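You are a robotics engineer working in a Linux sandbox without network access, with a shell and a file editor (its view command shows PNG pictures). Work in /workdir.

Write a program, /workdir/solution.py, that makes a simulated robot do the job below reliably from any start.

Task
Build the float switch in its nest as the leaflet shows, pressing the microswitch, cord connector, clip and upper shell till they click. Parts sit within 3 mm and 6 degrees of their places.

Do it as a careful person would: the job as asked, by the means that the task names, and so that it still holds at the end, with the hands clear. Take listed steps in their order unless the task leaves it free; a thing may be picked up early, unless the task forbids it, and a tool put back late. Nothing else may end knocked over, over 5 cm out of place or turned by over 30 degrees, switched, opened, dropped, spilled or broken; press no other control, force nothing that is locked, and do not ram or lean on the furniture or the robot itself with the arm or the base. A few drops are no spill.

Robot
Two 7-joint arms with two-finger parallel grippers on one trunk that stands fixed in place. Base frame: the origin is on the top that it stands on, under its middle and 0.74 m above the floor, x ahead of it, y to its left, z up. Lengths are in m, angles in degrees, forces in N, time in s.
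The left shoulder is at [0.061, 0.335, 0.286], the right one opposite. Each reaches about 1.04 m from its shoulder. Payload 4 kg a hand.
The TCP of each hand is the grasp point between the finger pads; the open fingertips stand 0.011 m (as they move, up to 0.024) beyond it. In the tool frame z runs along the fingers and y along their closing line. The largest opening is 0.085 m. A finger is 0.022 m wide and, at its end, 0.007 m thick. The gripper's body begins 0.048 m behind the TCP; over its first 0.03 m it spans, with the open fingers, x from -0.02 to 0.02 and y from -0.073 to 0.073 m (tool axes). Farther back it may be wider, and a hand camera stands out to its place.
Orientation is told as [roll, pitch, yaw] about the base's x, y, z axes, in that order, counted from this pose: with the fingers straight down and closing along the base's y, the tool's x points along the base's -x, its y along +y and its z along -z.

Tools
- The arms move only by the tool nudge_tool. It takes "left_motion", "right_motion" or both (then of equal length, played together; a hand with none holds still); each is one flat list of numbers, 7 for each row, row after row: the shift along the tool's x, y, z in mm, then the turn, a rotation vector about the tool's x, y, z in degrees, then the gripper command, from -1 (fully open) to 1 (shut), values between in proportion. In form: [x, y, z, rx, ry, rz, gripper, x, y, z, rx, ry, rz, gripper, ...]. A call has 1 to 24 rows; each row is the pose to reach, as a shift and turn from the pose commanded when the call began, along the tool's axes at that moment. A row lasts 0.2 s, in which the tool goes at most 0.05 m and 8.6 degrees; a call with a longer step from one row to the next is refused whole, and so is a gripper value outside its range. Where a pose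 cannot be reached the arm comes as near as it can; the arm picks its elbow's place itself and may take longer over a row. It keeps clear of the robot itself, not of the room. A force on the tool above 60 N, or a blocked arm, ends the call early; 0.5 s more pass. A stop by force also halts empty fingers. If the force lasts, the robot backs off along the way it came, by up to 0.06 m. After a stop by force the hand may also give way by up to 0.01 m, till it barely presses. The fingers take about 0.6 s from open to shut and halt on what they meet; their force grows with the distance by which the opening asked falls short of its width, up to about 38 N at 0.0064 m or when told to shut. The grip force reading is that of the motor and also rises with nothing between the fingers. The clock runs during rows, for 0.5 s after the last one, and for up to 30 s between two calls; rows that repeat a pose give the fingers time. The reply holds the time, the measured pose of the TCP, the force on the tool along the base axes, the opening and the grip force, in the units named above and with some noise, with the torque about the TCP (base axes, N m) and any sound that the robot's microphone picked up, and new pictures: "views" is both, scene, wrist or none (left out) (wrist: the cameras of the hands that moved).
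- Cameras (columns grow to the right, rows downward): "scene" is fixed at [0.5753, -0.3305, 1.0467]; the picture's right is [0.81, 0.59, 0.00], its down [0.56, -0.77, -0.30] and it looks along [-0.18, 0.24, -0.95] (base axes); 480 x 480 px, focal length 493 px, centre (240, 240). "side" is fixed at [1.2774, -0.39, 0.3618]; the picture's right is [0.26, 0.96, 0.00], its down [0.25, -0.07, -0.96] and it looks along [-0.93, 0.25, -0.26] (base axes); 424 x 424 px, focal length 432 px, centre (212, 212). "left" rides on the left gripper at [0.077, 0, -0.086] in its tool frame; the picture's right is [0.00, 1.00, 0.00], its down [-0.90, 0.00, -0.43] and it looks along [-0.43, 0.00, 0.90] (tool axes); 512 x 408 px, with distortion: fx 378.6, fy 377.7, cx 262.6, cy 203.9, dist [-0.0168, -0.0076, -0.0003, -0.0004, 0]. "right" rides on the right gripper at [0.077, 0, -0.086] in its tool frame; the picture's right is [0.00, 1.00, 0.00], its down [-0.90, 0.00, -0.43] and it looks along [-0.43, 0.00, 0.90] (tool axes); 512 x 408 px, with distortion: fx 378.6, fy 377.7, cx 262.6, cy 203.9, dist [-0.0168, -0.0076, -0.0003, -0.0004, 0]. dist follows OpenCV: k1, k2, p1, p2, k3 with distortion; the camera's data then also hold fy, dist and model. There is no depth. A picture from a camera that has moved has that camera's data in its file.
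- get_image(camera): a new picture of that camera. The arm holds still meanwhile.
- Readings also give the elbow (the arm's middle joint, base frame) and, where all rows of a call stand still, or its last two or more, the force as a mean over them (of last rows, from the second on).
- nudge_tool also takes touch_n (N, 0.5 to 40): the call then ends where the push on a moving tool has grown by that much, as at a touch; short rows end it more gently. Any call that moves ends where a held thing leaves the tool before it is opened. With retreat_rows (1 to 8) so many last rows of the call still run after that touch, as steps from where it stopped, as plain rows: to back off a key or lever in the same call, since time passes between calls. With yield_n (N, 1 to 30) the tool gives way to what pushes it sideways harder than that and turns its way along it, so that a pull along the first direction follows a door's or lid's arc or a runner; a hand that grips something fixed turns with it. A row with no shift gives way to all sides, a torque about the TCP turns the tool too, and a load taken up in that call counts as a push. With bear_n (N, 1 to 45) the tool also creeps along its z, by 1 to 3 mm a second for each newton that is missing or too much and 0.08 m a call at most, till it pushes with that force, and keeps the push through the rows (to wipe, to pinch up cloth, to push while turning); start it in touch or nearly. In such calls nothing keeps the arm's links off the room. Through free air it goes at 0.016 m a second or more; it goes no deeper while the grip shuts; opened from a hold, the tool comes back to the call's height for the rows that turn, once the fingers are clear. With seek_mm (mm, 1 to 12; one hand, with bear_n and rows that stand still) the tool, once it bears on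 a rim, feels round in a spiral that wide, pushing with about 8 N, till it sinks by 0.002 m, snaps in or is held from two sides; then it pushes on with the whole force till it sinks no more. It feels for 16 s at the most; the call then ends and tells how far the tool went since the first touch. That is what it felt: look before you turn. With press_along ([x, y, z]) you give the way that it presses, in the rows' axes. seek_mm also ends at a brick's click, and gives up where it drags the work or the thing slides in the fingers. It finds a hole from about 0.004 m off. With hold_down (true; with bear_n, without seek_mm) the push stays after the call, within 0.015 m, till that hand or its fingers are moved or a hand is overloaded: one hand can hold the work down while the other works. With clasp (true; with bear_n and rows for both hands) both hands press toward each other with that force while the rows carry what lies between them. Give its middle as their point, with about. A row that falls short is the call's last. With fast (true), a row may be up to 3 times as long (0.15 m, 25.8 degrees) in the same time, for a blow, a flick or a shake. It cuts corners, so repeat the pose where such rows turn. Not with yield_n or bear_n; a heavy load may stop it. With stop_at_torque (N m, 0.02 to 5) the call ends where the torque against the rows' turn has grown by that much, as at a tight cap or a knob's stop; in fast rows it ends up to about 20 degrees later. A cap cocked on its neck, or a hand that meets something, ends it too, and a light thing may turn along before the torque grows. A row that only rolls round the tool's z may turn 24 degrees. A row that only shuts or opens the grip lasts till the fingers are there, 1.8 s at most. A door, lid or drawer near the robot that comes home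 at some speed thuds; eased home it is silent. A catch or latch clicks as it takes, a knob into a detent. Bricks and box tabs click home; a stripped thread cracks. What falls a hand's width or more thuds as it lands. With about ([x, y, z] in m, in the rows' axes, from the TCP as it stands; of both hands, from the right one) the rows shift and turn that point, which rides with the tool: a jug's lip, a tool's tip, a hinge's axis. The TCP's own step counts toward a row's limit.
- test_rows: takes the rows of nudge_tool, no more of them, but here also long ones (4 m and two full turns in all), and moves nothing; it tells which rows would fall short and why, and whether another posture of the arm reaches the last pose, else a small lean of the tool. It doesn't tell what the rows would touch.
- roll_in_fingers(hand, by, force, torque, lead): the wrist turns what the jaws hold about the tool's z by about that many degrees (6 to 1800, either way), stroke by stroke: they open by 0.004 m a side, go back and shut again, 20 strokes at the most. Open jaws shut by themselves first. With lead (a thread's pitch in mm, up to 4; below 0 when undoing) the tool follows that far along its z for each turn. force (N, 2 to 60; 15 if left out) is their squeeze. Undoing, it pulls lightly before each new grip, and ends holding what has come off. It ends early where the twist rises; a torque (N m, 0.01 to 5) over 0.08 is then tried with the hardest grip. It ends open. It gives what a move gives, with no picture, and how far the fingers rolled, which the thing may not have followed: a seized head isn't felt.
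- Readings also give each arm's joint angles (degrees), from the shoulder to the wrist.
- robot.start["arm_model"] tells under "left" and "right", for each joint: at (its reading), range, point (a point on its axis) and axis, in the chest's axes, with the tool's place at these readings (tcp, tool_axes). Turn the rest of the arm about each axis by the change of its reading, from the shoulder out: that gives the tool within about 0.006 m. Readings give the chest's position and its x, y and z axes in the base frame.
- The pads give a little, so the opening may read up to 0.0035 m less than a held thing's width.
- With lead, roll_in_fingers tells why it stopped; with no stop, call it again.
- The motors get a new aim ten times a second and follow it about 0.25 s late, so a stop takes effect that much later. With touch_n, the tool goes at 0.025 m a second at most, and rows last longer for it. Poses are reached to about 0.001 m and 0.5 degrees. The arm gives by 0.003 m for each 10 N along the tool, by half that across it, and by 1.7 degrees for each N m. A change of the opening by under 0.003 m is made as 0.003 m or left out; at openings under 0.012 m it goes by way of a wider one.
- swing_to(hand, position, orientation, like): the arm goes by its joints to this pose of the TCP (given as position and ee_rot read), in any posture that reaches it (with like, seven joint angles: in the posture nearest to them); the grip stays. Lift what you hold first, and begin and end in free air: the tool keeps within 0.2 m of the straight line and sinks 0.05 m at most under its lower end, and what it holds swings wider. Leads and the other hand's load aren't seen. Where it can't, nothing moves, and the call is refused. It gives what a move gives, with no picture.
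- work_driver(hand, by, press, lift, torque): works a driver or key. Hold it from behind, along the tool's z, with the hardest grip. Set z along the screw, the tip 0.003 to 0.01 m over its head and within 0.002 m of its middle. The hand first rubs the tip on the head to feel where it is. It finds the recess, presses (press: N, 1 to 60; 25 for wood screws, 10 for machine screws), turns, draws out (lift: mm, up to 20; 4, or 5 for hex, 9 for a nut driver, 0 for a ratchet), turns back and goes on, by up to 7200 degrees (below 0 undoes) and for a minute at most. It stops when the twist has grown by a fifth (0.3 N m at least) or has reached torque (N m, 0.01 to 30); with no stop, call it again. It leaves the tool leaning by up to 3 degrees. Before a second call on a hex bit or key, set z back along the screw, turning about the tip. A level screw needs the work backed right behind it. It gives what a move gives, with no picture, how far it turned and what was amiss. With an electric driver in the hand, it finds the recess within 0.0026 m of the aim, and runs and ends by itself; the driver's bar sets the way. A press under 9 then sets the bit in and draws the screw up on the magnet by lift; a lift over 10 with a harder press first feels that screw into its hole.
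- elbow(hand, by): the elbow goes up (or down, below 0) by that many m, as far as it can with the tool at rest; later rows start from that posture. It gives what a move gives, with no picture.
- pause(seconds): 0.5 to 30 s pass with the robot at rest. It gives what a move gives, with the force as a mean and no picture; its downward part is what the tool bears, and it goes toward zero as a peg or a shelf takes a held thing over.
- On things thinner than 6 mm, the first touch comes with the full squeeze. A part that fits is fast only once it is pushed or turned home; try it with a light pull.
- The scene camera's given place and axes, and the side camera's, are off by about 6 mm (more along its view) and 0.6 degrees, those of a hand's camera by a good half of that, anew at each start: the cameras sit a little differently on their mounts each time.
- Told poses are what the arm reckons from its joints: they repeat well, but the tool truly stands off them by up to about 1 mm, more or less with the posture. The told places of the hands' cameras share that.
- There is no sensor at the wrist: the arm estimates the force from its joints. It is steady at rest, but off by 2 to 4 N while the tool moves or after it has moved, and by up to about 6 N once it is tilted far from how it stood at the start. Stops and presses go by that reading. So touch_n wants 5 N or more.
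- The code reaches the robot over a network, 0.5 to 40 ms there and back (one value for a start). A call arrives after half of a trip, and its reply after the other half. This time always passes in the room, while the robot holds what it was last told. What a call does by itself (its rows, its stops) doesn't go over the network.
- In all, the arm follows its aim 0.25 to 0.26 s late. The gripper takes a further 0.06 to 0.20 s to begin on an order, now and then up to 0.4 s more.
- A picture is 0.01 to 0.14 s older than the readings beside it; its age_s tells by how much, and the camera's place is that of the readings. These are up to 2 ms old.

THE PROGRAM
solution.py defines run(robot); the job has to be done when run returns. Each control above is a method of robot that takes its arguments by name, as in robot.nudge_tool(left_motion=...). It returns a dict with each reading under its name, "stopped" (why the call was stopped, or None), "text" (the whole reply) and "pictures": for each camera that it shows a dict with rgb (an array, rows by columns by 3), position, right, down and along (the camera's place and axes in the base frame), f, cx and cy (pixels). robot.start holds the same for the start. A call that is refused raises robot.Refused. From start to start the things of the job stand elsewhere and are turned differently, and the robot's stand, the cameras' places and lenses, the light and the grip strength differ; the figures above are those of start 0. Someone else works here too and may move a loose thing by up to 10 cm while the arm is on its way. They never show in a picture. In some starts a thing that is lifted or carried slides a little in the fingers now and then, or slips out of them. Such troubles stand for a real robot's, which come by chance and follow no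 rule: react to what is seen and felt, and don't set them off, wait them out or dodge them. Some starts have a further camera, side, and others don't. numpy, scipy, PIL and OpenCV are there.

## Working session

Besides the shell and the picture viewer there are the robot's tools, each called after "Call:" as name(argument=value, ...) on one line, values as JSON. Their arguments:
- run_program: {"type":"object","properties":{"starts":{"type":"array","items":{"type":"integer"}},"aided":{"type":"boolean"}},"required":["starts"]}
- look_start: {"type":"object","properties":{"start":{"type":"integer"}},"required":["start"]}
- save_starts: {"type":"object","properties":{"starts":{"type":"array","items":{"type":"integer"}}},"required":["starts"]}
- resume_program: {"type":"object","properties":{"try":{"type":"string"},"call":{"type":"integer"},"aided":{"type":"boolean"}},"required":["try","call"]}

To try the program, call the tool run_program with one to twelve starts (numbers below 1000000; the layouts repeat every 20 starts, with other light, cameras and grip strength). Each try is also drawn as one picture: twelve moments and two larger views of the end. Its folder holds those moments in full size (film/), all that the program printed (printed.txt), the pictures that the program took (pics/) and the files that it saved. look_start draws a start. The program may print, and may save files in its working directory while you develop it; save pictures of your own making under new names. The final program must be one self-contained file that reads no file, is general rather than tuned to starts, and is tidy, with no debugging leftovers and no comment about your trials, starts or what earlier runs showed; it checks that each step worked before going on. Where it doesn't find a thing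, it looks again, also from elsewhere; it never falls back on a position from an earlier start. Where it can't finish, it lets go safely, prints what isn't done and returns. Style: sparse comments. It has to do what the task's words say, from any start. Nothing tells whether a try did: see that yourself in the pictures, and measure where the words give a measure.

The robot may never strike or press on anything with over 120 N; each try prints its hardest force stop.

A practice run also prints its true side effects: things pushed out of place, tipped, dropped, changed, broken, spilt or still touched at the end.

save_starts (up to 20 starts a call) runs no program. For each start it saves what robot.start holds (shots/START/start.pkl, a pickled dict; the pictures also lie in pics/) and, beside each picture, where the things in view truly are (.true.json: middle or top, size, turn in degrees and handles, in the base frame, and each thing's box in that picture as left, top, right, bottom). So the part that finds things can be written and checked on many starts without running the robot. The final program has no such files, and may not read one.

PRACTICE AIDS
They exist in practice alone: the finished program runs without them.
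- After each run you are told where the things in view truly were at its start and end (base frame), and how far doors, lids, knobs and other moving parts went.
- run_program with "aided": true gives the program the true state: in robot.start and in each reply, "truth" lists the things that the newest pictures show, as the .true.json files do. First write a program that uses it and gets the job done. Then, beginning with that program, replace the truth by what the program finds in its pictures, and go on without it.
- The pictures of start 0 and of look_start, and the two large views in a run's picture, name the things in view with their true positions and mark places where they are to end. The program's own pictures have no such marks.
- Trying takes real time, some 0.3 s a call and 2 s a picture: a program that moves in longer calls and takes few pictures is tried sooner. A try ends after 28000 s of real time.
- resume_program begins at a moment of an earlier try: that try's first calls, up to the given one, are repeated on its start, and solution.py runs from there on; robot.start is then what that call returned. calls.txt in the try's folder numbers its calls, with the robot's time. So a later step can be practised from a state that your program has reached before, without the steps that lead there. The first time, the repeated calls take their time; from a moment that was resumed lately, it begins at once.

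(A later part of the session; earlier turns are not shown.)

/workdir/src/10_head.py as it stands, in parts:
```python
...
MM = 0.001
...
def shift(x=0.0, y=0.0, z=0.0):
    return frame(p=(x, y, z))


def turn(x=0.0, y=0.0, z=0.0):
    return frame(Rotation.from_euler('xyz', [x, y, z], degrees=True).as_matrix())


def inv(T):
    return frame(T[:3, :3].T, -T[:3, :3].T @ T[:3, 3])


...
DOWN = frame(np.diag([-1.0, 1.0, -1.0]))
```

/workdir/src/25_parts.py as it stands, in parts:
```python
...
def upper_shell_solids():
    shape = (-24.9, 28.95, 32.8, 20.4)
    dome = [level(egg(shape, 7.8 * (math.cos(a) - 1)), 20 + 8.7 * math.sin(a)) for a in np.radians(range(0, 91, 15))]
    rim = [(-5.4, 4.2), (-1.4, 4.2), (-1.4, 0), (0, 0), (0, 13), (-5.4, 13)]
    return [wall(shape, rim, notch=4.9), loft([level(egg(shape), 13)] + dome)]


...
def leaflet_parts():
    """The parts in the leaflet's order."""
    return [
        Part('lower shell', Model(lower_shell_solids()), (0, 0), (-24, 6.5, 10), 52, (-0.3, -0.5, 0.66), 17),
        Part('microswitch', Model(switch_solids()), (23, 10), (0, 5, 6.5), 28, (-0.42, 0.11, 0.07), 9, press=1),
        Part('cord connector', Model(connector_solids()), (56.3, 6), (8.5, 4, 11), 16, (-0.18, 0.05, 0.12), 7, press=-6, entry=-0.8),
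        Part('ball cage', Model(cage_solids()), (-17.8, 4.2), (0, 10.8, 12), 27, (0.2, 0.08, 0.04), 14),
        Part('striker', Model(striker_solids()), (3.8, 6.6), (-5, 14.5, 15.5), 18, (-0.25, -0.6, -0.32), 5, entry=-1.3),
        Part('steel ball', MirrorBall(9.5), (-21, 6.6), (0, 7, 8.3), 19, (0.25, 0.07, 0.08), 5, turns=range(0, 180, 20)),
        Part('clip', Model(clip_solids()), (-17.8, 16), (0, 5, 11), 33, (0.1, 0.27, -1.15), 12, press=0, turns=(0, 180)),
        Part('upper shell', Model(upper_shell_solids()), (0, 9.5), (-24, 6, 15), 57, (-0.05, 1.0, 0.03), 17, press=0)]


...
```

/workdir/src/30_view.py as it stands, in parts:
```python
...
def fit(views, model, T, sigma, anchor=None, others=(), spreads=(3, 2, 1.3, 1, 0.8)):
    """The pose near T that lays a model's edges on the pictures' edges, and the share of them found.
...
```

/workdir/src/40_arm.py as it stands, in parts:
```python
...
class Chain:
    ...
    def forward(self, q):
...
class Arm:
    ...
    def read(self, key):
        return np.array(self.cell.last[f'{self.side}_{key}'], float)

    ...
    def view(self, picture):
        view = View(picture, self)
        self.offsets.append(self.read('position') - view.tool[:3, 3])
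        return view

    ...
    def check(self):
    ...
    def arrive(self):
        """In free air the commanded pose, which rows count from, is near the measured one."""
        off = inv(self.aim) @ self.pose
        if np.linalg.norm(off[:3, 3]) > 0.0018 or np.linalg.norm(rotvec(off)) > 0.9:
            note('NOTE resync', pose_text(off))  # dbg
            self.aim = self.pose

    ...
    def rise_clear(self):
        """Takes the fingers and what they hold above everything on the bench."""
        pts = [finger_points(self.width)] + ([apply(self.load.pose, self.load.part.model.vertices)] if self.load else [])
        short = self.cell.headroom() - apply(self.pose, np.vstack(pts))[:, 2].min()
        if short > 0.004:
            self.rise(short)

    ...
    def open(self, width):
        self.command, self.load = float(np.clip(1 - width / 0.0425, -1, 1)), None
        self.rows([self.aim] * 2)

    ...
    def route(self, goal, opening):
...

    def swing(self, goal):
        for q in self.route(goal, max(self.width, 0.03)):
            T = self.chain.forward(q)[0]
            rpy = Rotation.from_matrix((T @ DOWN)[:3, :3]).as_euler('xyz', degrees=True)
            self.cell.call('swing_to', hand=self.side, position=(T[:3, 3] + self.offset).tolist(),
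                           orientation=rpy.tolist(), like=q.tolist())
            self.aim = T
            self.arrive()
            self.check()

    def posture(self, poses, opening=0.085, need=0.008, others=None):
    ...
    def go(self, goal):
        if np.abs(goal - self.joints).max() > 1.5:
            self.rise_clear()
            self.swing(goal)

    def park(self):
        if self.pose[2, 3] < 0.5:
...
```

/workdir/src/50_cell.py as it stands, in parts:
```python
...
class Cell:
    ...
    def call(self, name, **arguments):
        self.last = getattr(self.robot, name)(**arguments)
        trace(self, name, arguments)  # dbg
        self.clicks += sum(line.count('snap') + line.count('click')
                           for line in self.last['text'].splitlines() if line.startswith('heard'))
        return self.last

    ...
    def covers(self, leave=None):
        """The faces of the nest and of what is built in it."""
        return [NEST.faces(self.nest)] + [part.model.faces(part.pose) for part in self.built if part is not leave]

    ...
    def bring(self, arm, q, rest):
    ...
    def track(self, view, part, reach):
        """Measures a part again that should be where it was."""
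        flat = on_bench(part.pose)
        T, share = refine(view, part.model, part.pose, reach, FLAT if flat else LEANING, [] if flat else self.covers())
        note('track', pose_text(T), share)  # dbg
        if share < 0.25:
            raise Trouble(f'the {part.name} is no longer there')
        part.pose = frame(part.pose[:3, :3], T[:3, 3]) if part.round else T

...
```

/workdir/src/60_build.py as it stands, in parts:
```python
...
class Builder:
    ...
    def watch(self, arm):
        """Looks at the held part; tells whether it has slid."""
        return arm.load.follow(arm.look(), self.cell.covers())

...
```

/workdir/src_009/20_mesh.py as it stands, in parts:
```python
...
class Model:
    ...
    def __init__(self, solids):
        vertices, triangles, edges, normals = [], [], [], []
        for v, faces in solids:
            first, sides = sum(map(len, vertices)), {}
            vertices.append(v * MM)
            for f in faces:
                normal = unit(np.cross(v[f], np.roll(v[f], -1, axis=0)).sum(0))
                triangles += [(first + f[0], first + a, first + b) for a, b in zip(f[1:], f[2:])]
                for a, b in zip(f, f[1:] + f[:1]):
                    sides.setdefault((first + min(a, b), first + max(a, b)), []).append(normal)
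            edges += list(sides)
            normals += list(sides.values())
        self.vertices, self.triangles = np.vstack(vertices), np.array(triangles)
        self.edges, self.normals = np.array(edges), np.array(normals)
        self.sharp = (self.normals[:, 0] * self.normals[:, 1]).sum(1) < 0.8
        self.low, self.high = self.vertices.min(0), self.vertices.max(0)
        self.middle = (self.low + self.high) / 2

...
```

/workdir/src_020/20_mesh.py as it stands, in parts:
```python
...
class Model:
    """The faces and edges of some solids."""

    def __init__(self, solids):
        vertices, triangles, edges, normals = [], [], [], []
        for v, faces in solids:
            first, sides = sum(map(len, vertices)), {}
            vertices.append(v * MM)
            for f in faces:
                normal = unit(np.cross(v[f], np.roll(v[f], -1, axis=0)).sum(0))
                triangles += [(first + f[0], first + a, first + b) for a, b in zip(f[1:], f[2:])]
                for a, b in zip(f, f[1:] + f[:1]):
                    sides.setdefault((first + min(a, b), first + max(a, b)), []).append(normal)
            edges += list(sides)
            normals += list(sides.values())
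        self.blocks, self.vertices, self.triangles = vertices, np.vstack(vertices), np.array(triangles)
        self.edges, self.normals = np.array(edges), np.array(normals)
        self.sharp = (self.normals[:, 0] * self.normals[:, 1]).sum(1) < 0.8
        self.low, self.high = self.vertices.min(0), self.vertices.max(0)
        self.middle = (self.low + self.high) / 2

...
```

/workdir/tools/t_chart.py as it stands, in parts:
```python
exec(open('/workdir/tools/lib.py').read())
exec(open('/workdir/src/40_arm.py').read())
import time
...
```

```bash
cd /workdir && cat src/60_build.py
```

```text
# ---------------------------------------------------------------- handling

# The fingers come down a stand's z and close along its y. Lie is how the part is to be set down; None means fitted.
Grip = collections.namedtuple('Grip', 'pose stand width top height limit tilt lie')
Grasp = collections.namedtuple('Grasp', 'cost arm posture rest grip hold opening')
TILTS = sorted(itertools.product(range(-32, 33, 8), range(-18, 19, 6)), key=lambda t: abs(t[0]) + 2.5 * abs(t[1]))
SEATED = 0.003
STEPS = 14


class Load:
    """A part in the fingers, with its pose in the tool."""

    def __init__(self, part, grip, pose):
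        self.part, self.width, self.lie, self.pose, self.skew = part, grip.width, grip.lie, pose, np.eye(4)
        self.pads = shift(z=tip_reach(grip.width) - 0.004)

    def measure(self, view, guesses, others=()):
        """The pose as a picture alone has it, and the share of the edges found."""
        sigma = (2, 0.3, 2, 0.3, 0.1 if self.part.round else 5, 0.7)
        T, share = best_of(fit([view], self.part.model, view.tool @ T, sigma, view.tool @ self.pads, others) for T in guesses)
        return inv(view.tool) @ T, share

    def follow(self, view, others):
        """Measures it again, with the skew of the first such measurement taken out; tells whether it has slid."""
        model, was = self.part.model, self.skew @ self.pose
        _, kept = fit([view], model, view.tool @ was, (0.1,) * 6, others=others, spreads=(1, 1))
        swung = [view.tool @ self.pads @ turn(y=a) @ inv(self.pads) @ was for a in ([0] if self.part.round else range(-32, 33, 4))]
        _, guess = search(view, model, swung, 0.008, others, level=False)[0]
        now, share = self.measure(view, [was, inv(view.tool) @ guess], others)
        moved = np.percentile(np.abs(np.r_[0, Edges(view, model, view.tool @ was, 0).moved(view.tool @ now)]), 90)
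        note('in hand', pose_text(inv(was) @ now), 'kept', kept, 'free', share, 'px', moved, view.arm.width)  # dbg
        slid = share > max(kept / 0.75, 0.3) and moved > 1.2
        if slid:
            note('SLID', pose_text(inv(was) @ now), 'kept', kept, 'free', share, 'px', moved, truth_text(view.arm.cell, self.part))  # dbg
            self.pose = inv(self.skew) @ now
        return slid


def stand_in(part, across, up):
    """A frame under a part's middle with y and z along two directions in it, and the part's width and height there."""
    R = frame(np.array([np.cross(across, up), across, up]).T)
    pts = apply(inv(R), part.model.vertices)
    low, high = pts.min(0), pts.max(0)
    return R @ shift(*(low + high)[:2] / 2, low[2]), *(high - low)[1:]


def grips(part, pose):
    """Groups of grips on a part, the best group first."""
    poses = [pose @ turn(z=spin) for spin in (part.turns if part.round else [0])]
    usual, sky = (shift(part.grip_x), part.width, part.model.high[2]), pose[2, :3]
    if on_bench(pose):
        yield [Grip(T, *usual, part.grip_z, part.grip_limit, (0, 0), None) for T in poses]
    if lean(pose) < 35:
        for tilt in TILTS:
            yield [Grip(T, *usual, 0.004, part.grip_limit, tilt, np.eye(4)) for T in poses]
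        ways = [] if part.round else [(axis, UP) for axis in np.eye(3)[:2]]
    else:
        axis = np.cross(sky, UP) if lean(pose) < 150 else np.cross(sky, [0, 1, 0] if part.radius < 0.035 else [1, 0, 0])
        ways = [(unit(axis), sky), (np.cross(unit(axis), sky), sky)]
        stand, width, top = stand_in(part, *ways[0])
        for by in (lean(pose) if lean(pose) < 100 else lean(pose) - 90) - np.array([0, 12, 24]):
            yield [Grip(pose, stand, width, top, 0.001, top / 2, (tilt, 0), inv(stand @ turn(y=by)))
                   for tilt in range(0, 61, 6) if abs(by - tilt) <= 60]
    for tilt in TILTS:
        stands = [stand_in(part, *way) for way in ways]
        yield [Grip(pose, stand, width, top, 0.001, top - 0.003, tilt, inv(stand)) for stand, width, top in stands if width < 0.07]


class Builder:
    """Takes up the parts and fits them, one after the other."""

    def __init__(self, robot):
        self.cell, self.shunned = Cell(robot), []

    def holds(self, grip, relief):
        """The tool's poses in a grip's stand that keep the hand off everything else, with an opening and a cost."""
        reach, stand = tip_reach(grip.width), grip.pose @ grip.stand
        for flip in (0, 180):
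            for spare, along in ((0.016, 0), (0.008, 0), (0.008, -0.004), (0.008, 0.004)):
                hold = shift(along, 0, grip.height) @ turn(x=grip.tilt[1], y=grip.tilt[0]) @ turn(z=flip) @ DOWN @ shift(z=-reach)
                hand = np.vstack([finger_points(grip.width), finger_points(grip.width + spare), HAND_POINTS])
                hold = shift(z=max(0, 0.001 - relief.room(apply(stand @ hold, hand)))) @ hold
                pads = apply(hold, [(x, s * grip.width / 2, reach) for s in SIDES for x in (-0.006, 0.006)])
                if pads[:, 2].reshape(2, 2).min(1).max() <= grip.limit:
                    yield hold, grip.width + spare, 0.5 * (spare < 0.016) + 0.5 * (along != 0)
                    break

    def grasps(self, part, group, relief):
        cell = self.cell
        for grip in group:
            for (hold, opening, cost), arm in itertools.product(self.holds(grip, relief), cell.arms):
                q, strain, rest = cell.reach(arm, self.column(grip.pose @ grip.stand @ hold), opening)
                if q is None:
                    continue
                cost += strain + np.abs(q - arm.joints).max() / 200
                if grip.lie is None:
                    cost += min([end[0] for end in self.deliveries(arm, part, inv(grip.stand @ hold), q)], default=math.inf)
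                else:
                    set_down = grip.lie @ grip.stand @ hold
                    tips, hand = (apply(set_down, pts)[:, 2].min() for pts in (finger_points(grip.width), HAND_POINTS))
                    cost += math.inf if hand < tips + 0.004 else 0
                if cost < math.inf:
                    yield Grasp(cost, arm, q, rest, grip, hold, opening)

    def deliveries(self, arm, part, held, start):
        """Ways to bring a held part over its place: cost, posture, the other arm's rest and the part's pose in the tool."""
        for held in (held, held @ turn(z=180))[:len(part.turns)]:
            q, cost, rest = self.cell.reach(arm, self.column(self.cell.home(part) @ inv(held)), part.width + 0.01)
            if q is not None:
                yield cost + np.abs(q - start).max() / 200, q, rest, held

    def column(self, T):
        """A pose of the tool with the one above it from which it is approached."""
        return [shift(z=max(self.cell.headroom() + 0.035 - T[2, 3], 0.03)) @ T, T]

    def choose_grasp(self, part):
        """The best grasp; after each miss, the next best."""
        relief = self.cell.relief(part)
        ranked = (grasp for group in grips(part, part.pose)
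                  for grasp in sorted(self.grasps(part, group, relief), key=lambda grasp: grasp.cost))
        options = list(itertools.islice(ranked, part.misses + 1))
        if not options:
            part.lose(part.spot)
            raise Trouble(f'no hand can get at the {part.name}')
        return options[-1]

    def pick(self, part):
        """Lifts a part from where it was found; gives the arm."""
        cell = self.cell
        _, arm, posture, rest, grip, hold, opening = self.choose_grasp(part)
        note('grasp', grip.tilt, grip.lie is None, arm.side, 'width', grip.width, 'lie', None if grip.lie is None else lean(grip.lie))  # dbg
        part.pose = grip.pose
        cell.bring(arm, posture, rest)
        arm.open(opening)
        cell.track(arm.look(), part, 0.006)
        above = grip.top + 0.006 - apply(hold, finger_points(opening))[:, 2].min()
        arm.approach(part.pose @ grip.stand @ shift(z=above) @ hold)
        cell.track(arm.look(), part, 0.003)
        free = arm.play([part.pose @ grip.stand @ hold], 0.002, touch_n=7)
        if free:
            arm.open(0)
        if not free or abs(arm.width - grip.width) > (0.0035 if grip.lie is None else 0.006):
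            arm.open(opening)
            part.lose(part.spot)
            part.misses += 1
            raise Trouble(f'the fingers did not close on the {part.name}')
        view = arm.look()
        stand = inv(view.tool) @ part.pose @ grip.stand
        stand = turn(x=-math.degrees(math.asin(stand[1, 2]))) @ stand
        stand[1, 3] = 0
        T, share = fit([view], part.model, view.tool @ stand @ inv(grip.stand), (1, 0.5, 0.2, 0.5, 0.5, 0.1 if part.round else 3),
                       view.tool @ stand, cell.covers())
        load = arm.load = Load(part, grip._replace(width=arm.width), inv(view.tool) @ T)
        load.skew = load.measure(view, [load.pose], cell.covers())[0] @ inv(load.pose)
        note('gripped', pose_text(T), share, 'width', arm.width, 'in hand', pose_text(grip.stand @ hold @ load.pose))  # dbg
        part.pose = part.spot = None
        arm.rise_clear()
        part.astray = False
        self.watch(arm)
        return arm

    def watch(self, arm):
        """Looks at the held part; tells whether it has slid."""
        return arm.load.follow(arm.look(), self.cell.covers())

    def free_places(self, part, relief):
        """Spots of clear bench round the nest."""
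        cell = self.cell
        for chart in cell.charts:
            odd, seen = chart.band(chart.odd, 0, part.radius + 0.02)
            for spot in chart.pts[::12, ::12][((odd[..., 0] < 0.01) & (seen > 0.98))[::12, ::12]] * [1, 1, 0]:
                around = level(np.vstack([circle(*spot[:2], r) for r in np.linspace(0.01, part.radius + 0.025, 5)]), 0)
                if (np.linalg.norm(spot - cell.nest[:3, 3]) < 0.3 and not relief.under(around).any()
                        and all(np.linalg.norm(spot - bad) > 0.06 for bad in self.shunned)):
                    yield spot

    def resting_place(self, arm):
        """A pose on the bench from which the held part can be taken well, and the way there."""
        cell, load, part = self.cell, arm.load, arm.load.part
        relief, lie = cell.relief(part), np.eye(4) if load.lie is None else load.lie
        lie = shift(z=-apply(lie, part.model.vertices)[:, 2].min()) @ lie
        spots = sorted(self.free_places(part, relief),
                       key=lambda p: np.linalg.norm(p - arm.pose[:3, 3]) + np.linalg.norm(p - cell.nest[:3, 3]) / 2)
        for limit, spot, yaw in itertools.product((1.5, 4, math.inf), spots[:120], (0, 180, 90, 270)):
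            pose = shift(*spot) @ turn(z=heading(cell.nest) + yaw) @ lie
            q, cost, rest = cell.reach(arm, self.column(pose @ inv(load.pose)), load.width + 0.01)
            if cost < limit and relief.room(apply(pose @ inv(load.pose), HAND_POINTS)) > 0:
                if limit > 4 or any(g.cost + cost < limit + 1 for g in self.grasps(part, next(grips(part, pose)), relief)):
                    return pose, q, rest
        raise Trouble(f'no room for the {part.name}')

    def set_down(self, arm):
        """Puts the held part on the bench."""
        cell, load, part = self.cell, arm.load, arm.load.part
        pose, q, rest = self.resting_place(arm)
        note('set down at', pose_text(pose))  # dbg
        spot = apply(pose, part.model.middle) * [1, 1, 0]
        self.shunned.append(spot)
        cell.bring(arm, q, rest)
        self.watch(arm)
        tips = max(0, -apply(pose @ inv(load.pose), finger_points(load.width))[:, 2].min())
        arm.approach(shift(z=tips + 0.012) @ pose @ inv(load.pose))
        self.watch(arm)
        arm.feel(*(shift(z=z) @ pose @ inv(load.pose) for z in (tips + 0.006, -0.002)))
        if (arm.pose @ load.pose - pose)[2, 3] > tips + 0.005:
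            raise Trouble(f'something lies under the {part.name}')
        self.shunned.pop()
        arm.open(load.width + 0.012)
        part.spot, part.astray = spot, not on_bench(pose)

    def proud(self, part, pose):
        """How far the highest corner of a part's foot stands above its place."""
        (x0, y0, _), (x1, y1, _) = part.model.low, part.model.high
        return apply(pose, level(oblong(x0, x1, y0, y1) * 0.9, 0))[:, 2].max() - self.cell.home(part)[2, 3]

    def insert(self, arm):
        """Lowers the held part into its place and lets go of it there."""
        cell, load, part = self.cell, arm.load, arm.load.part
        options = list(self.deliveries(arm, part, load.pose, arm.joints))
        if not options:
            raise Trouble(f'the {part.name} is held the wrong way for the nest')
        _, q, rest, load.pose = min(options, key=lambda option: option[0])
        cell.bring(arm, q, rest)
        above = cell.top() + 0.003 - cell.home(part)[2, 3]
        depth = 0.0075 if part.round else -0.002 if part.press is None else -0.0005
        for dx, dy in ((0, 0), (0, 0), (-0.7, 0), (0.7, 0), (0, 0.7), (0, -0.7)):
            for look in range(4):
                view = arm.look()
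                slid = load.follow(view, cell.covers())
                cell.update(view)
                goal = cell.home(part) @ shift(dx * MM, dy * MM)
                note('hover error', pose_text(inv(goal) @ view.tool @ load.pose))  # dbg
                arm.approach(goal @ shift(part.entry, 0, above) @ inv(load.pose))
                if look and not slid:
                    break
            way, clicks = [(part.entry, 0.005), (0, 0.0025)] * bool(part.entry) + [(0, depth)], cell.clicks
            arm.feel(*(goal @ shift(x, 0, z) @ inv(load.pose) for x, z in way))
            self.watch(arm)
            proud = self.proud(part, arm.pose @ load.pose)
            note('down', pose_text(inv(goal) @ arm.pose @ load.pose), arm.read('contact_force'), 'proud', proud / MM)  # dbg
            part.loose &= cell.clicks == clicks
            if proud < SEATED + max(depth, 0) or cell.clicks > clicks:
                break
            arm.rise(above - proud + 0.005)
        else:
            part.misses += 1
            raise Trouble(f'the {part.name} does not go in')
        arm.open(load.width + 0.007)
        part.pose = cell.home(part)
        cell.built.append(part)
        arm.rise(0.035)
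        self.inspect(arm, part)

    def sits(self, view, part):
        cell = self.cell
        cell.update(view)
        T, share = fit([view], part.model, part.pose, (1.5, 1.5, 1.5, 2, 2, 2), others=cell.covers(part))
        note('built', part.name, pose_text(inv(cell.home(part)) @ T), share, truth_text(cell, part))  # dbg
        return share > (0.3 if part.round else 0.42) and cell.in_place(part, T)

    def inspect(self, arm, part):
        """Checks that a part sits in its place, if need be from a second side."""
        cell, view = self.cell, arm.look()
        if not self.sits(view, part) and not self.sits(cell.look_at(part.pose[:3, 3], cell.top() + 0.04, after=view), part):
            cell.built.remove(part)
            part.lose(part.pose[:3, 3])
            raise Trouble(f'the {part.name} does not sit in its place')

    def press(self, arm, part):
        """Pushes a part down with the shut fingertips, harder and harder, till it clicks."""
        cell, clicks = self.cell, self.cell.clicks
        arm.open(0)
        tool = upright(arm.pose @ DOWN) @ DOWN
        tool[:3, 3] = apply(part.pose, part.press) + tip_reach(0) * UP
        # The arm gives outward under load. The slant cancels that and keeps the loose parts from being jerked about.
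        way = -UP - 0.35 * unit(np.r_[tool[:2, 3] - arm.chain.foot, 0]) - 0.1 * cell.nest[:3, 0]
        arm.approach(shift(*-0.007 * way) @ tool)
        idle = arm.read('contact_force')[2]
        try:
            arm.feel(shift(*0.004 * way) @ tool)
            note('press touch', pose_text(inv(tool) @ arm.pose), arm.read('contact_force'))  # dbg
            for depth in np.arange(0.01, 0.05, 0.003):
                if cell.clicks > clicks or arm.read('contact_force')[2] - idle > 50:
                    break
                arm.play([shift(*depth * way) @ tool], 0.003)
                note('push', depth, arm.read('contact_force'), pose_text(inv(tool) @ arm.pose))  # dbg
            arm.play([shift(*-0.004 * way) @ tool], 0.005)
        finally:
            part.loose = cell.clicks == clicks
        arm.rise(0.03)
        arm.open(0.06)
        if part.loose:
            self.inspect(arm, part)
            cell.built.remove(part)
            part.spot, part.astray = part.pose[:3, 3] * [1, 1, 0], True
            note('TROUBLE no click', part.name)  # dbg
            self.set_down(self.pick(part))
        else:
            self.sits(arm.look(), part)  # dbg

    def step(self, part):
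        """Takes a part one step toward being fitted, from whatever state things are in."""
        cell = self.cell
        holder = next((arm for arm in cell.arms if arm.load), None)
        if holder:
            self.set_down(holder)
        elif part in cell.built:
            view = cell.look_at(part.pose[:3, 3], cell.top() + 0.04)
            self.inspect(view.arm, part)
            self.press(view.arm, part)
        else:
            cell.find(part)
            if cell.in_place(part, part.pose):
                part.pose, part.astray = cell.home(part), False
                cell.built.append(part)
                return
            arm = self.pick(part)
            if arm.load.lie is not None:
                return self.set_down(arm)
            self.insert(arm)
            if part.loose:
                self.press(arm, part)

    def undone(self):
        return [part for part in self.cell.parts if part.loose or part not in self.cell.built]

    def attempt(self, action, *arguments):
        try:
            action(*arguments)
            return True
        except (Trouble, self.cell.robot.Refused) as trouble:
            note('TROUBLE', trouble, self.cell.last['time'], len(self.cell.robot.log))  # dbg
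            print(f'Trouble: {trouble}')
            return False

    def let_go(self, arm):
        """Lowers what the hand holds till it touches, and opens."""
        arm.feel(shift(z=0.01 - arm.pose[2, 3]) @ arm.aim)
        arm.open(arm.load.width + 0.012)

    def withdraw(self):
        for arm in self.cell.arms:
            if arm.load and not self.attempt(self.set_down, arm) and arm.load:
                self.attempt(self.let_go, arm)
        for arm in sorted(self.cell.arms, key=lambda arm: arm.pose[2, 3]):
            self.attempt(arm.park)

    def run(self):
        steps = collections.Counter()
        if self.attempt(self.cell.survey) or self.attempt(self.cell.survey):
            while self.undone() and steps[part := self.undone()[0]] < STEPS:
                note('=====', part.name, self.cell.last['time'], len(self.cell.robot.log))  # dbg
                steps[part] += 1
                self.attempt(self.step, part)
        self.withdraw()
        if self.undone():
            print('Not done:', ', '.join(part.name for part in self.undone()))
        else:
            print('The float switch is built.')
            note('ALL DONE')  # dbg


def run(robot):
    Builder(robot).run()
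```

```bash
cd /workdir && sed -n 1,14p src/50_cell.py && cat tools/build.py tools/dbg.py tools/rep.py tools/pfit.py && ls tools runs | head -120
```

```text
# ---------------------------------------------------------------- the bench and what is on it

NEST = Model(nest_solids())
BOLTS = Model([loft([level(circle(x, y, 5, 6), z) for z in (7, 12)]) for x in (-71, 81) for y in (-41, 41)])
SEAT = shift(z=0.008)
SHEET = Model([box(-215, 215, -3, 300, -1, 0)])
SHEET_SLOPE = 63.2
AHEAD = shift(0.35, -0.15)
LOOKOUTS = ((0, 0), (0.22, 0.08), (-0.22, 0.08), (0.2, -0.2), (-0.2, -0.2), (0, 0.1), (0, -0.15))
FLAT, LEANING = (4, 4, 0.5, 0.1, 0.1, 8), (2, 2, 2, 3, 3, 3)


def on_bench(pose):
    return lean(pose) < 1.5 and pose[2, 3] < 0.003
import glob,sys,re
src=''.join(open(f).read() for f in sorted(glob.glob('/workdir/src/*.py')))
if 'final' in sys.argv:
    src=''.join(l for l in src.splitlines(True) if not l.rstrip().endswith('# dbg'))
else:
    src+=open('/workdir/tools/dbg.py').read()
    for f in sys.argv[1:]: src+=open(f).read()
compile(src,'solution.py','exec')
open('/workdir/solution.py','w').write(src); print(len(src.splitlines()),'lines')


import pickle, time as _time
np.set_printoptions(precision=4, suppress=True, linewidth=170)
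def note(*a):
    line = ' '.join(str(round(float(x), 3) if isinstance(x, (float, np.floating)) else x) for x in a)
    with open('notes.txt', 'a') as f: f.write(line + '\n')
    if line.startswith(('TROUBLE no click', 'END')): print(line[:110], flush=True)
def pose_text(T):
    return '(%.1f %.1f %.1f | %.1f %.1f %.1f)' % (*T[:3, 3] * 1000, *Rotation.from_matrix(T[:3, :3]).as_euler('xyz', degrees=True))
_TRUTH = {}
def truth_text(cell, p):
    t = _TRUTH.get(p.name.replace('clip', 'cage clip'))
    if not t: return ''
    c = apply(inv(cell.nest @ SEAT), t['centre']) * 1000
    return 'TRUE c(%.1f %.1f %.1f) yaw %.0f tilt %s z %s' % (*c, wrap(t['yaw'] - heading(cell.nest)), t['tilt'], t['foot_top_z'])
_KEYS = ('time', 'left_', 'right_', 'left joints', 'right joints', 'chest', 'picture', 'truth')
def trace(cell, name, a):
    extra = [l for l in cell.last['text'].split('\n') if l and not l.startswith(_KEYS)]
    if extra: note('   [%s t=%.1f]' % (name, cell.last['time']), ' / '.join(extra)[:400])
_run = run
REPLAY = None
class _Spy:
    def __init__(s, robot):
        s.r = robot; s.start = robot.start; s.Refused = robot.Refused; s.log = []; s.old = []
        if REPLAY:
            import glob
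            s.start, old = pickle.load(open(glob.glob('/workdir/runs/' + REPLAY[0])[0] + '/log.pkl', 'rb'))
            s.old = old[:REPLAY[1]]
    def __getattr__(s, k):
        def f(**a):
            if len(s.log) < len(s.old):
                k0, a0, o = s.old[len(s.log)]
                if k0 != k: raise SystemExit('replay diverged at %d: %s / %s' % (len(s.log), k0, k))
                if len(s.log) == len(s.old) - 1: note('>>>>> LIVE')
            else:
                o = getattr(s.r, k)(**a)
            for t in o.get('truth', []) or []: _TRUTH[t['name']] = t
            s.log.append((k, a, o))
            return o
        return f
def run(robot):
    spy = _Spy(robot); t0 = _time.time()
    try:
        _run(spy)
    finally:
        note('END sim time', max([o.get('time', 0) for _, _, o in spy.log] + [0]), 'calls', len(spy.log), 'real', round(_time.time() - t0))
        pickle.dump((dict(spy.start), spy.log), open('log.pkl', 'wb'))
import sys,glob,re
# rep.py first last : one block per run with the unusual lines
a=int(sys.argv[1]); b=int(sys.argv[2]) if len(sys.argv)>2 else a
for d in sorted(glob.glob('/workdir/runs/*')):
    n=int(d.split('/')[-1].split('_')[0])
    if not a<=n<=b: continue
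    try: L=open(d+'/notes.txt').read().splitlines()+[l for l in open(d+'/printed.txt').read().splitlines() if not l.startswith(('TROUBLE','ALL','END'))]
    except Exception: continue
    if '>>>>> LIVE' in L: L=L[L.index('>>>>> LIVE'):]
    snaps=sum('heard: snap' in l for l in L)
    print('##',d.split('/')[-1],'DONE' if any('ALL DONE' in l for l in L) else 'NOT DONE','snaps',snaps,[l for l in L if l.startswith('END')][-1:] )
    part=''; last=''; k=0
    for l in L:
        if l.startswith('====='): part=l[6:].rsplit(' ',2)[0]
        odd=l.startswith(('TROUBLE','SLID','Traceback','set down','NOTE')) or 'Error' in l or (l.startswith('   [') and 'as much as was asked' not in l and 'heard: snap' not in l)
        m=re.search(r'proud (\S+)',l)
        if m and float(m[1])>(8.6 if 'ball' in part and 'steel' in part else 2.3): odd=True
        if l.startswith('grasp') and not l.startswith('grasp (0, 0) True'): odd=True
        if odd and k<25: print('   ',part,':',l.strip()[:170]); k+=1
exec(open('/workdir/tools/lib.py').read())
def load_run(n): return pickle.load(open(glob.glob('/workdir/runs/%03d_*'%n)[0]+'/log.pkl','rb'))
def mk(log,i,side,mount):
    o=log[i][2]; a=FakeArm(o.get(side+'_width') or [l[2][side+'_width'] for l in log[:i] if side+'_width' in l[2]][-1]); a.mount=mount
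    return View(o['pictures'][side],a)
def mountT(p,r): return twist(np.r_[np.array(p)*MM,np.radians(r)])
def pose_text(T):
    return '(%.2f %.2f %.2f | %.2f %.2f %.2f)' % (*T[:3, 3] * 1000, *Rotation.from_matrix(T[:3, :3]).as_euler('xyz', degrees=True))
class PM(Model):
    def outline(self, eye, spacing):
        a, b = self.vertices[self.edges.T]
        front = np.einsum('eki,ei->ek', self.normals, eye - a) > 0
        live = np.flatnonzero((front[:, 0] != front[:, 1]) | (self.sharp & front.all(1)))
        seen = np.linalg.norm(np.cross(b - a, unit(eye - a))[live], axis=1)
        counts = np.round(seen / spacing + 0.1).astype(int)
        index = np.repeat(live, counts)
        share = np.concatenate([(np.arange(n) + 0.5) / n for n in counts] + [[]])
        pts=a[index] + share[:, None] * (b - a)[index]
        self.last=(index,share,pts)
        return pts, unit(b - a)[index]
def pfit(make,p0,psig,groups,spreads=(3,2,2,1.3,1.3,1,1,0.8,0.8),viewsig=0.15):
    """groups: list of [views, T, sigma6, others]"""
    p0=np.array(p0,float); psig=np.array(psig,float); n=len(p0)
    nv=sum(len(g[0]) for g in groups)
    N=n+6*len(groups)+3*nv; x=np.zeros(N)
    def par(x): return p0+x[:n]*psig
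    def pose(x,k,j):
        s=groups[k][2]; sc=np.r_[np.multiply(s[:3],MM),np.radians(s[3:])]
        o=n+6*len(groups)+3*j
        return shift(*(x[o:o+3]*viewsig*MM if j>=0 else (0,0,0)))@groups[k][1]@twist(x[n+6*k:n+6*k+6]*sc)
    for spread in spreads:
        m=PM(make(par(x))); ms=[np.vstack([v for v,_ in make(par(x+0.01*np.eye(N)[i]))])*MM for i in range(n)]
        H,b=np.eye(N),-x.copy(); j=0; sh=[]
        for k,(views,_,_,others) in enumerate(groups):
            for v in views:
                T=pose(x,k,j); e=Edges(v,m,T,int(2*spread+2),others,spacing=2.5)
                idx,share,pts=m.last
                sel=np.array([np.argmin(np.abs(pts-l).sum(1)) for l in e.local]); idx,share=idx[sel],share[sel][:,None]
                d,w=e.match(spread); sh.append(np.mean(w*np.exp(-.5*(d/.7)**2))); w=w/(1+(d/(.6*spread))**2)**2
                J=np.zeros((N,len(d)))
                for i in range(n):
                    a,bb=ms[i][m.edges[idx].T]
                    J[i]=((v.project(apply(T,a+share*(bb-a)))-e.uv)*e.normal).sum(1)/0.01
                o=n+6*len(groups)+3*j
                for i in list(range(n+6*k,n+6*k+6))+[o,o+1,o+2]:
                    J[i]=e.moved(pose(x+0.01*np.eye(N)[i],k,j))/0.01
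                H+=(J*w)@J.T; b+=J@(w*d); j+=1
        x=x+np.linalg.solve(H,b)
    sd=np.sqrt(np.diag(np.linalg.inv(H)))[:n]*psig
    return par(x),sd,[pose(x,k,-1) for k in range(len(groups))],np.round(sh,2)

import re
def load_dir(d): return pickle.load(open('/workdir/runs/'+d+'/log.pkl','rb'))
def mounts(d):
    out={}
    for l in open((glob.glob('/workdir/runs/'+d+'/notes.txt')+['/workdir/runs/'+d+'/printed.txt'])[0]):
        if l.startswith('mount'):
            v=[float(x) for x in re.findall(r'-?\d+\.?\d*(?:e-?\d+)?',l)]
            if v[6]>0.45: out.setdefault(l.split()[1],[]).append(v[:6])
    return {s:mountT(np.median(v[:4],0)[:3],np.median(v[:4],0)[3:]) for s,v in out.items()}
def bench_groups(dirs,name,model,offset,maxd=0.2,minshare=0.45,most=5):
    groups=[]
    for d in dirs:
        start,log=load_dir(d); M=mounts(d); cur={}
        for i,(k,a,o) in enumerate(log):
            if k!='get_image' or a['camera'] not in M: continue
            for t in o.get('truth',[]):
                if t['name']==name and t['foot_top_z'][0]<0.001:
                    v=mk(log,i,a['camera'],M[a['camera']]); c=np.array(t['centre']); uv=v.project(c[None])[0]
                    if np.linalg.norm(v.pose[:3,3]-c)<maxd and v.inside(uv,45):
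                        T0=shift(c[0],c[1],0)@turn(z=t['yaw'])@shift(-offset*MM)
                        T0=search(v,model,[T0],0.003)[0][1]
                        T,s=fit([v],model,T0,(2,2,.3,.1,.1,2))
                        if s>minshare and np.linalg.norm(T[:3,3]-T0[:3,3])<0.003: cur.setdefault((round(c[0]*200),round(c[1]*200),a['camera']),[]).append((v,T,s))
        for key,L in cur.items():
            L=sorted(L,key=lambda x:np.linalg.norm(x[0].pose[:3,3]-x[1][:3,3]))[:most]
            groups.append([[x[0] for x in L],L[0][1],(1,1,0.25,0.1,0.1,1),()])
    return groups
RUNS=['013_start0','014_start1','014_start2','014_start3','014_start4','014_start6']
runs:
002_start0
003_start0
004_start0
005_start0
006_start9
007_start9
008_start0
009_start0
010_start0
011_start0
012_start0
013_start0
014_start1
014_start2
014_start3
014_start4
014_start5
014_start6
015_start2
016_start2
017_start2
018_start2
019_start2
020_start5
020_start7
020_start8
020_start9
021_start10
021_start11
021_start12
021_start13
021_start15
021_start17
022_start11
022_start14
022_start17
022_start18
022_start19
022_start20
023_start14

tools:
base.py
build.py
bundle.py
cellstub.py
collect.py
crop.py
dbg.py
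drift.py
drift2.py
fingerfit.py
fit.pkl
fit2.pkl
kin.py
lib.py
mont.py
nests.pkl
pfit.py
refit.py
rep.py
replay.py
shapes.py
show.py
stat_built.py
t_chart.py
t_leaf.py
t_leaf2.py
t_low.py
t_upper.py
tl.py
x1.py
x_press.py
x_side.py
```

```bash
cd /workdir && cat runs/022_start20/notes.txt | cut -c1-220 | tail -80; cat runs/022_start20/printed.txt | tail -20; sed -n 110,140p runs/022_start20/calls.txt
```

```text
recognise ball cage 0.381 (297.5 -40.0 -0.0 | -0.0 0.0 -156.7) colour 6.632
grasp (0, 0) True left width 0.027 lie None
track (298.2 -43.1 -0.0 | 0.0 0.0 -155.9) 0.177
TROUBLE the ball cage is no longer there 467.6 308
===== ball cage 467.6 308
recognise ball cage 0.197 (291.5 -48.2 -0.0 | -0.0 -0.0 26.6) colour 4.401
recognise ball cage 0.052 (291.5 -10.8 0.0 | 0.0 -0.0 108.0) colour 10.347
recognise ball cage 0.225 (297.0 -40.5 -0.0 | -0.0 0.0 -156.0) colour 5.835
recognise ball cage 0.011 (344.4 -134.8 -0.0 | 0.0 0.0 15.9) colour 9.598
recognise ball cage 0.214 (297.4 -40.3 -0.0 | 0.0 -0.0 24.2) colour 7.024
recognise ball cage 0.133 (349.1 -110.2 0.0 | 0.0 0.0 -0.1) colour 8.391
recognise ball cage 0.244 (299.8 -43.5 -0.0 | 0.0 0.0 23.8) colour 0.611
recognise ball cage 0.012 (285.3 -118.7 -0.0 | -0.0 0.0 -156.5) colour 9.387
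recognise ball cage 0.187 (300.7 -47.4 -0.0 | 0.0 0.0 -156.4) colour 3.649
recognise ball cage 0.012 (345.5 44.8 0.0 | 0.0 -0.0 -140.3) colour 9.357
recognise ball cage 0.199 (300.8 -47.0 0.0 | 0.0 -0.0 -156.3) colour 4.085
recognise ball cage 0.041 (282.2 -8.9 -0.0 | -0.0 0.0 -68.6) colour 11.581
recognise ball cage 0.149 (560.5 -59.7 -0.0 | 0.0 -0.0 -90.3) colour 8.612
recognise ball cage 0.159 (585.7 -153.7 -0.0 | 0.0 0.0 60.5) colour 18.735
recognise ball cage 0.383 (297.5 -39.9 -0.0 | -0.0 0.0 -156.7) colour 7.033
grasp (0, 0) True left width 0.027 lie None
track (298.5 -43.6 0.0 | -0.0 0.0 -157.1) 0.183
TROUBLE the ball cage is no longer there 536.3 351
===== ball cage 536.3 351
recognise ball cage 0.191 (298.6 -44.2 -0.0 | -0.0 0.0 -150.9) colour 4.523
recognise ball cage 0.199 (287.0 -15.2 -0.0 | -0.0 -0.0 113.1) colour 11.084
recognise ball cage 0.219 (302.1 -27.6 0.0 | -0.0 0.0 112.7) colour 2.701
recognise ball cage 0.015 (345.3 -133.1 -0.0 | -0.0 0.0 4.4) colour 9.597
recognise ball cage 0.194 (297.9 -40.3 -0.0 | 0.0 -0.0 23.7) colour 7.156
recognise ball cage 0.135 (349.1 -110.9 0.0 | 0.0 0.0 -0.1) colour 8.408
recognise ball cage 0.238 (300.3 -43.6 0.0 | -0.0 0.0 24.7) colour 0.689
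recognise ball cage 0.012 (289.2 -117.2 -0.0 | -0.0 0.0 -156.6) colour 9.689
recognise ball cage 0.267 (300.8 -48.3 -0.0 | 0.0 0.0 -156.9) colour 3.202
recognise ball cage 0.013 (345.5 34.9 -0.0 | -0.0 0.0 -163.8) colour 8.532
recognise ball cage 0.203 (308.8 -43.8 0.1 | 0.0 0.0 -155.1) colour 4.054
recognise ball cage 0.047 (287.7 -6.9 -0.0 | -0.0 0.0 -70.9) colour 11.58
recognise ball cage 0.156 (569.7 -145.1 0.0 | -0.0 -0.0 -2.6) colour 20.091
recognise ball cage 0.151 (521.7 -35.8 -0.0 | 0.0 0.0 179.6) colour 11.864
recognise ball cage 0.381 (292.1 -42.1 0.1 | 0.0 0.0 22.2) colour 6.301
grasp (0, 0) True left width 0.027 lie None
track (293.0 -45.9 -0.1 | 0.0 0.0 21.8) 0.184
TROUBLE the ball cage is no longer there 605.1 394
===== ball cage 605.1 394
recognise ball cage 0.186 (298.1 -42.8 0.0 | 0.0 0.0 -155.4) colour 3.367
recognise ball cage 0.054 (296.2 -8.9 -0.0 | 0.0 0.0 -57.1) colour 10.117
recognise ball cage 0.231 (297.2 -40.6 -0.0 | -0.0 0.0 -155.8) colour 5.829
recognise ball cage 0.053 (347.7 -117.1 0.0 | -0.0 -0.0 -168.4) colour 9.079
recognise ball cage 0.195 (297.3 -40.4 -0.0 | 0.0 -0.0 23.4) colour 6.916
recognise ball cage 0.33 (395.5 -156.5 -0.0 | -0.0 -0.0 179.8) colour 3.844
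grasp (0, 0) True left width 0.027 lie None
track (400.2 -161.3 -0.0 | -0.0 -0.0 178.7) 0.065
TROUBLE the ball cage is no longer there 624.7 407
===== ball cage 624.7 407
recognise ball cage 0.511 (297.5 -41.4 -0.0 | 0.0 0.0 49.4) colour inf
recognise ball cage 0.073 (435.3 -162.0 -0.0 | 0.0 0.0 1.3) colour 10.429
recognise ball cage 0.376 (297.3 -40.0 -0.0 | -0.0 0.0 -156.7) colour 8.044
grasp (0, 0) True left width 0.027 lie None
track (298.1 -42.8 0.0 | 0.0 0.0 -155.7) 0.206
TROUBLE the ball cage is no longer there 636.9 415
===== ball cage 636.9 415
recognise ball cage 0.197 (299.8 -47.3 0.0 | 0.0 0.0 -163.1) colour 5.805
recognise ball cage 0.068 (279.4 -15.4 0.0 | -0.0 0.0 131.7) colour 10.548
recognise ball cage 0.239 (297.4 -40.0 -0.0 | 0.0 -0.0 23.9) colour 6.494
recognise ball cage 0.139 (349.2 -114.9 0.0 | -0.0 0.0 0.1) colour 8.71
recognise ball cage 0.192 (301.5 -27.4 0.0 | 0.0 0.0 -67.0) colour 2.754
recognise ball cage 0.135 (349.0 -93.3 0.0 | 0.0 -0.0 179.7) colour 9.003
recognise ball cage 0.247 (299.8 -43.7 0.0 | -0.0 -0.0 23.9) colour 0.651
recognise ball cage 0.012 (292.2 -110.8 -0.0 | 0.0 0.0 132.1) colour 9.94
recognise ball cage 0.412 (302.3 -47.9 0.0 | -0.0 0.0 -156.7) colour 3.392
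grasp (0, 0) True right width 0.027 lie None
track (300.3 -45.1 0.0 | -0.0 0.0 -157.3) 0.192
TROUBLE the ball cage is no longer there 692.6 451
===== ball cage 692.6 451
recognise ball cage 0.215 (299.2 -41.9 0.0 | -0.0 -0.0 24.1) colour 3.631
recognise ball cage 0.1 (294.2 -9.2 0.0 | -0.0 0.0 117.2) colour 10.147
recognise ball cage 0.375 (297.3 -40.0 -0.0 | -0.0 0.0 -157.6) colour 6.678
grasp (0, 0) True left width 0.027 lie None
track (298.2 -42.7 -0.0 | 0.0 0.0 -156.6) 0.193
TROUBLE the ball cage is no longer there 707.2 460
END sim time 711.1 calls 461 real 475
Trouble: the ball cage slipped out of the fingers
Trouble: the ball cage is no longer there
Trouble: the ball cage is no longer there
Trouble: the ball cage is no longer there
Trouble: the ball cage is no longer there
Trouble: the ball cage is no longer there
Trouble: the ball cage is no longer there
Trouble: the ball cage is no longer there
Trouble: the ball cage is no longer there
Trouble: the ball cage is no longer there
Trouble: the ball cage is no longer there
Trouble: the ball cage is no longer there
Trouble: the ball cage is no longer there
Trouble: the ball cage is no longer there
Not done: ball cage, striker, steel ball, clip, upper shell
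END sim time 711.1 calls 461 real 475
110 160.0 s get_image
111 162.4 s swing_to
112 162.4 s get_image
113 164.2 s swing_to
114 165.6 s nudge_tool
115 165.6 s get_image
116 168.2 s nudge_tool
117 168.2 s get_image
118 170.2 s nudge_tool
119 171.6 s nudge_tool
120 171.6 s get_image
121 173.1 s nudge_tool
122 174.1 s nudge_tool
123 175.0 s swing_to
124 176.5 s nudge_tool
125 176.6 s get_image
126 182.4 s swing_to
127 182.4 s get_image
128 186.4 s swing_to
129 186.4 s get_image
130 189.0 s swing_to
131 190.1 s nudge_tool
132 190.2 s get_image
133 191.1 s swing_to
134 191.1 s get_image
135 195.3 s swing_to
136 195.3 s get_image
137 199.3 s swing_to
138 199.3 s get_image
139 202.8 s swing_to
140 202.8 s get_image
```

```bash
cd /workdir && cp -r src src_022 && python3 - <<'EOF'
import re
def sub(path, old, new, n=1):
    s=open(path).read()
    assert s.count(old)==n, (path, old, s.count(old))
    open(path,'w').write(s.replace(old,new))
# 1 split refused swings
sub('src/40_arm.py', '''    def swing(self, goal):
        for q in self.route(goal, max(self.width, 0.03)):
            T = self.chain.forward(q)[0]
            rpy = Rotation.from_matrix((T @ DOWN)[:3, :3]).as_euler('xyz', degrees=True)
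            self.cell.call('swing_to', hand=self.side, position=(T[:3, 3] + self.offset).tolist(),
                           orientation=rpy.tolist(), like=q.tolist())
            self.aim = T
            self.arrive()
            self.check()
''', '''    def swing(self, q, splits=2):
        """Goes to a posture by the joints; where that is refused, in two halves."""
        T = self.chain.forward(q)[0]
        rpy = Rotation.from_matrix((T @ DOWN)[:3, :3]).as_euler('xyz', degrees=True)
        try:
            self.cell.call('swing_to', hand=self.side, position=(T[:3, 3] + self.offset).tolist(),
                           orientation=rpy.tolist(), like=q.tolist())
        except self.cell.robot.Refused:
            if not splits:
                raise
            self.swing((self.joints + q) / 2, splits - 1)
            return self.swing(q, splits - 1)
        self.aim = T
        self.arrive()
        self.check()
''')
sub('src/40_arm.py', '''            self.rise_clear()
            self.swing(goal)
''', '''            self.rise_clear()
            for q in self.route(goal, max(self.width, 0.03)):
                self.swing(q)
''')
sub('src/60_build.py', '''        self.shunned.append(spot)
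        cell.bring(arm, q, rest)
        self.watch(arm)
''', '''        cell.bring(arm, q, rest)
        self.watch(arm)
        self.shunned.append(spot)
''')
# 2 seam
sub('src/20_mesh.py', '''    """The faces and edges of some solids."""

    def __init__(self, solids):''', '''    """The faces and edges of some solids; no edge shows at the height of a seam between them."""

    def __init__(self, solids, seam=math.inf):''')
sub('src/20_mesh.py', '''        self.blocks, self.vertices, self.triangles = vertices, np.vstack(vertices), np.array(triangles)
        self.edges, self.normals = np.array(edges), np.array(normals)
''', '''        self.vertices, self.triangles = np.vstack(vertices), np.array(triangles)
        shown = (self.vertices[np.array(edges), 2] != seam * MM).any(1)
        self.edges, self.normals = np.array(edges)[shown], np.array(normals)[shown]
''')
sub('src/25_parts.py', "Model(upper_shell_solids())", "Model(upper_shell_solids(), seam=13)")
# 3 roll
sub('src/60_build.py', '''        stand = inv(view.tool) @ part.pose @ grip.stand
        stand = turn(x=-math.degrees(math.asin(stand[1, 2]))) @ stand
        stand[1, 3] = 0
        T, share = fit([view], part.model, view.tool @ stand @ inv(grip.stand), (1, 0.5, 0.2, 0.5, 0.5, 0.1 if part.round else 3),
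                       view.tool @ stand, cell.covers())
''', '''        middle = grip.stand @ shift(z=grip.top / 2)
        centred = inv(view.tool) @ part.pose @ middle
        centred[1, 3] = 0
        sigma = (1, 0.5, 0.2, 0.5 + abs(grip.tilt[1]) / 2, 0.5, 0.1 if part.round else 3)
        T, share = fit([view], part.model, view.tool @ centred @ inv(middle), sigma, view.tool @ centred, cell.covers())
''')
sub('src/50_cell.py', "if share < 0.25:\n            raise", "if share < (0.15 if part.round else 0.25):\n            raise")
EOF
grep -n "blocks" src/* tools/*.py | head; cat tools/lib.py; grep -h "^track\|^recognise\|^=====" runs/02[0-2]*/notes.txt | awk '/^=====/{p=$2" "$3} /^track/{print "track",p,$NF}' | sed 's/ [0-9.]* \([0-9.]*\)$/ \1/' | sort | awk '{k=$2; v[k]=v[k]" "$NF} END{for(k in v) print k, v[k]}' | cut -c1-700
```

```text
import sys,pickle,json,glob
sys.path.insert(0,'/workdir/tools')
from mont import mont
for f in sorted(glob.glob('/workdir/src/[0-3]*.py')): exec(compile(open(f).read(),f,'exec'))
np.set_printoptions(precision=3,suppress=True,linewidth=170)
class FakeArm:
    def __init__(s,w=0.0851): s.mount=np.eye(4); s.width=w
def draw(view,items,half=None,scale=3,others=(),gamma=0.7,centre=None):
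    im=(255*(view.rgb[...,::-1]/255)**gamma).astype(np.uint8)
    Es=[Edges(view,m,T,2,others=others,spacing=2.5) for m,T in items]
    uv=np.vstack([e.uv for e in Es])
    c=(uv.min(0)+uv.max(0))/2 if centre is None else np.array(centre)
    if half is None: half=int((uv.max(0)-uv.min(0)).max()/2+8)
    c=np.round(c).astype(int)
    hx,hy=(half,half) if np.isscalar(half) else half
    M=np.array([[scale,0,scale*(hx-c[0])],[0,scale,scale*(hy-c[1])]],float)
    out=cv2.warpAffine(im,M,(int(2*hx*scale),int(2*hy*scale)),flags=cv2.INTER_CUBIC)
    for e,col in zip(Es,[(255,0,255),(0,255,255),(0,255,0),(255,255,0),(0,0,255),(255,0,0),(255,255,255),(0,128,255),(128,0,255)]):
        for p in e.uv@M[:,:2].T+M[:,2]: cv2.circle(out,tuple(np.round(p*8).astype(int)),7,col,-1,cv2.LINE_AA,3)
    return out
clip  0.665 0.676 0.721 0.727 0.764 0.768 0.773 0.78 0.783 0.787 0.794 0.797 0.797 0.802 0.807 0.808 0.816 0.816 0.817 0.819 0.83 0.833 0.836 0.836 0.841 0.843 0.854 0.856
ball  0.065 0.163 0.177 0.183 0.184 0.185 0.185 0.192 0.193 0.194 0.203 0.206 0.236 0.629 0.636 0.646 0.646 0.648 0.652 0.654 0.655 0.66 0.665 0.669 0.669 0.671 0.671 0.674 0.685 0.689 0.689 0.694 0.697 0.701 0.704 0.705 0.711 0.719 0.722 0.73 0.741 0.741 0.752 0.756 0.76 0.768 0.774
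microswitch  0.657 0.698 0.699 0.706 0.71 0.712 0.712 0.716 0.729 0.737 0.743 0.747 0.751 0.753 0.756 0.762 0.785 0.79 0.801 0.802 0.811 0.813 0.818 0.821 0.827 0.832 0.85 0.851 0.856 0.863
lower  0.034 0.041 0.401 0.533 0.688 0.713 0.716 0.716 0.72 0.73 0.73 0.732 0.733 0.737 0.738 0.741 0.746 0.746 0.751 0.754 0.756 0.76 0.761 0.771 0.771 0.773 0.778 0.784 0.789 0.792 0.795 0.798 0.811 0.814 0.819 0.828 0.845 0.846
upper  0.372 0.406 0.421 0.606 0.618 0.642 0.664 0.665 0.69 0.745 0.762 0.807 0.82 0.826 0.827 0.83 0.848 0.85 0.851 0.868 0.872 0.877 0.877 0.883 0.885 0.887 0.894 0.898 0.901 0.902 0.903 0.906 0.906 0.907 0.91 0.927 0.931 0.938
steel  0.219 0.258 0.294 0.308 0.313 0.315 0.372 0.374 0.407 0.409 0.413 0.414 0.426 0.427 0.443 0.456 0.477 0.497 0.498 0.509 0.511 0.516 0.527 0.532 0.551 0.557 0.563 0.576 0.578 0.583 0.636 0.657 0.662
striker  0.018 0.644 0.677 0.706 0.712 0.727 0.728 0.736 0.755 0.757 0.762 0.771 0.772 0.773 0.774 0.78 0.785 0.787 0.799 0.815 0.816 0.818 0.823 0.837 0.839 0.86 0.864 0.864 0.867 0.868
cord  0.021 0.475 0.492 0.563 0.566 0.57 0.571 0.571 0.584 0.587 0.588 0.598 0.606 0.615 0.618 0.63 0.642 0.646 0.649 0.656 0.668 0.67 0.675 0.678 0.678 0.696 0.716 0.721 0.723 0.735 0.754 0.784 0.789 0.817
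```

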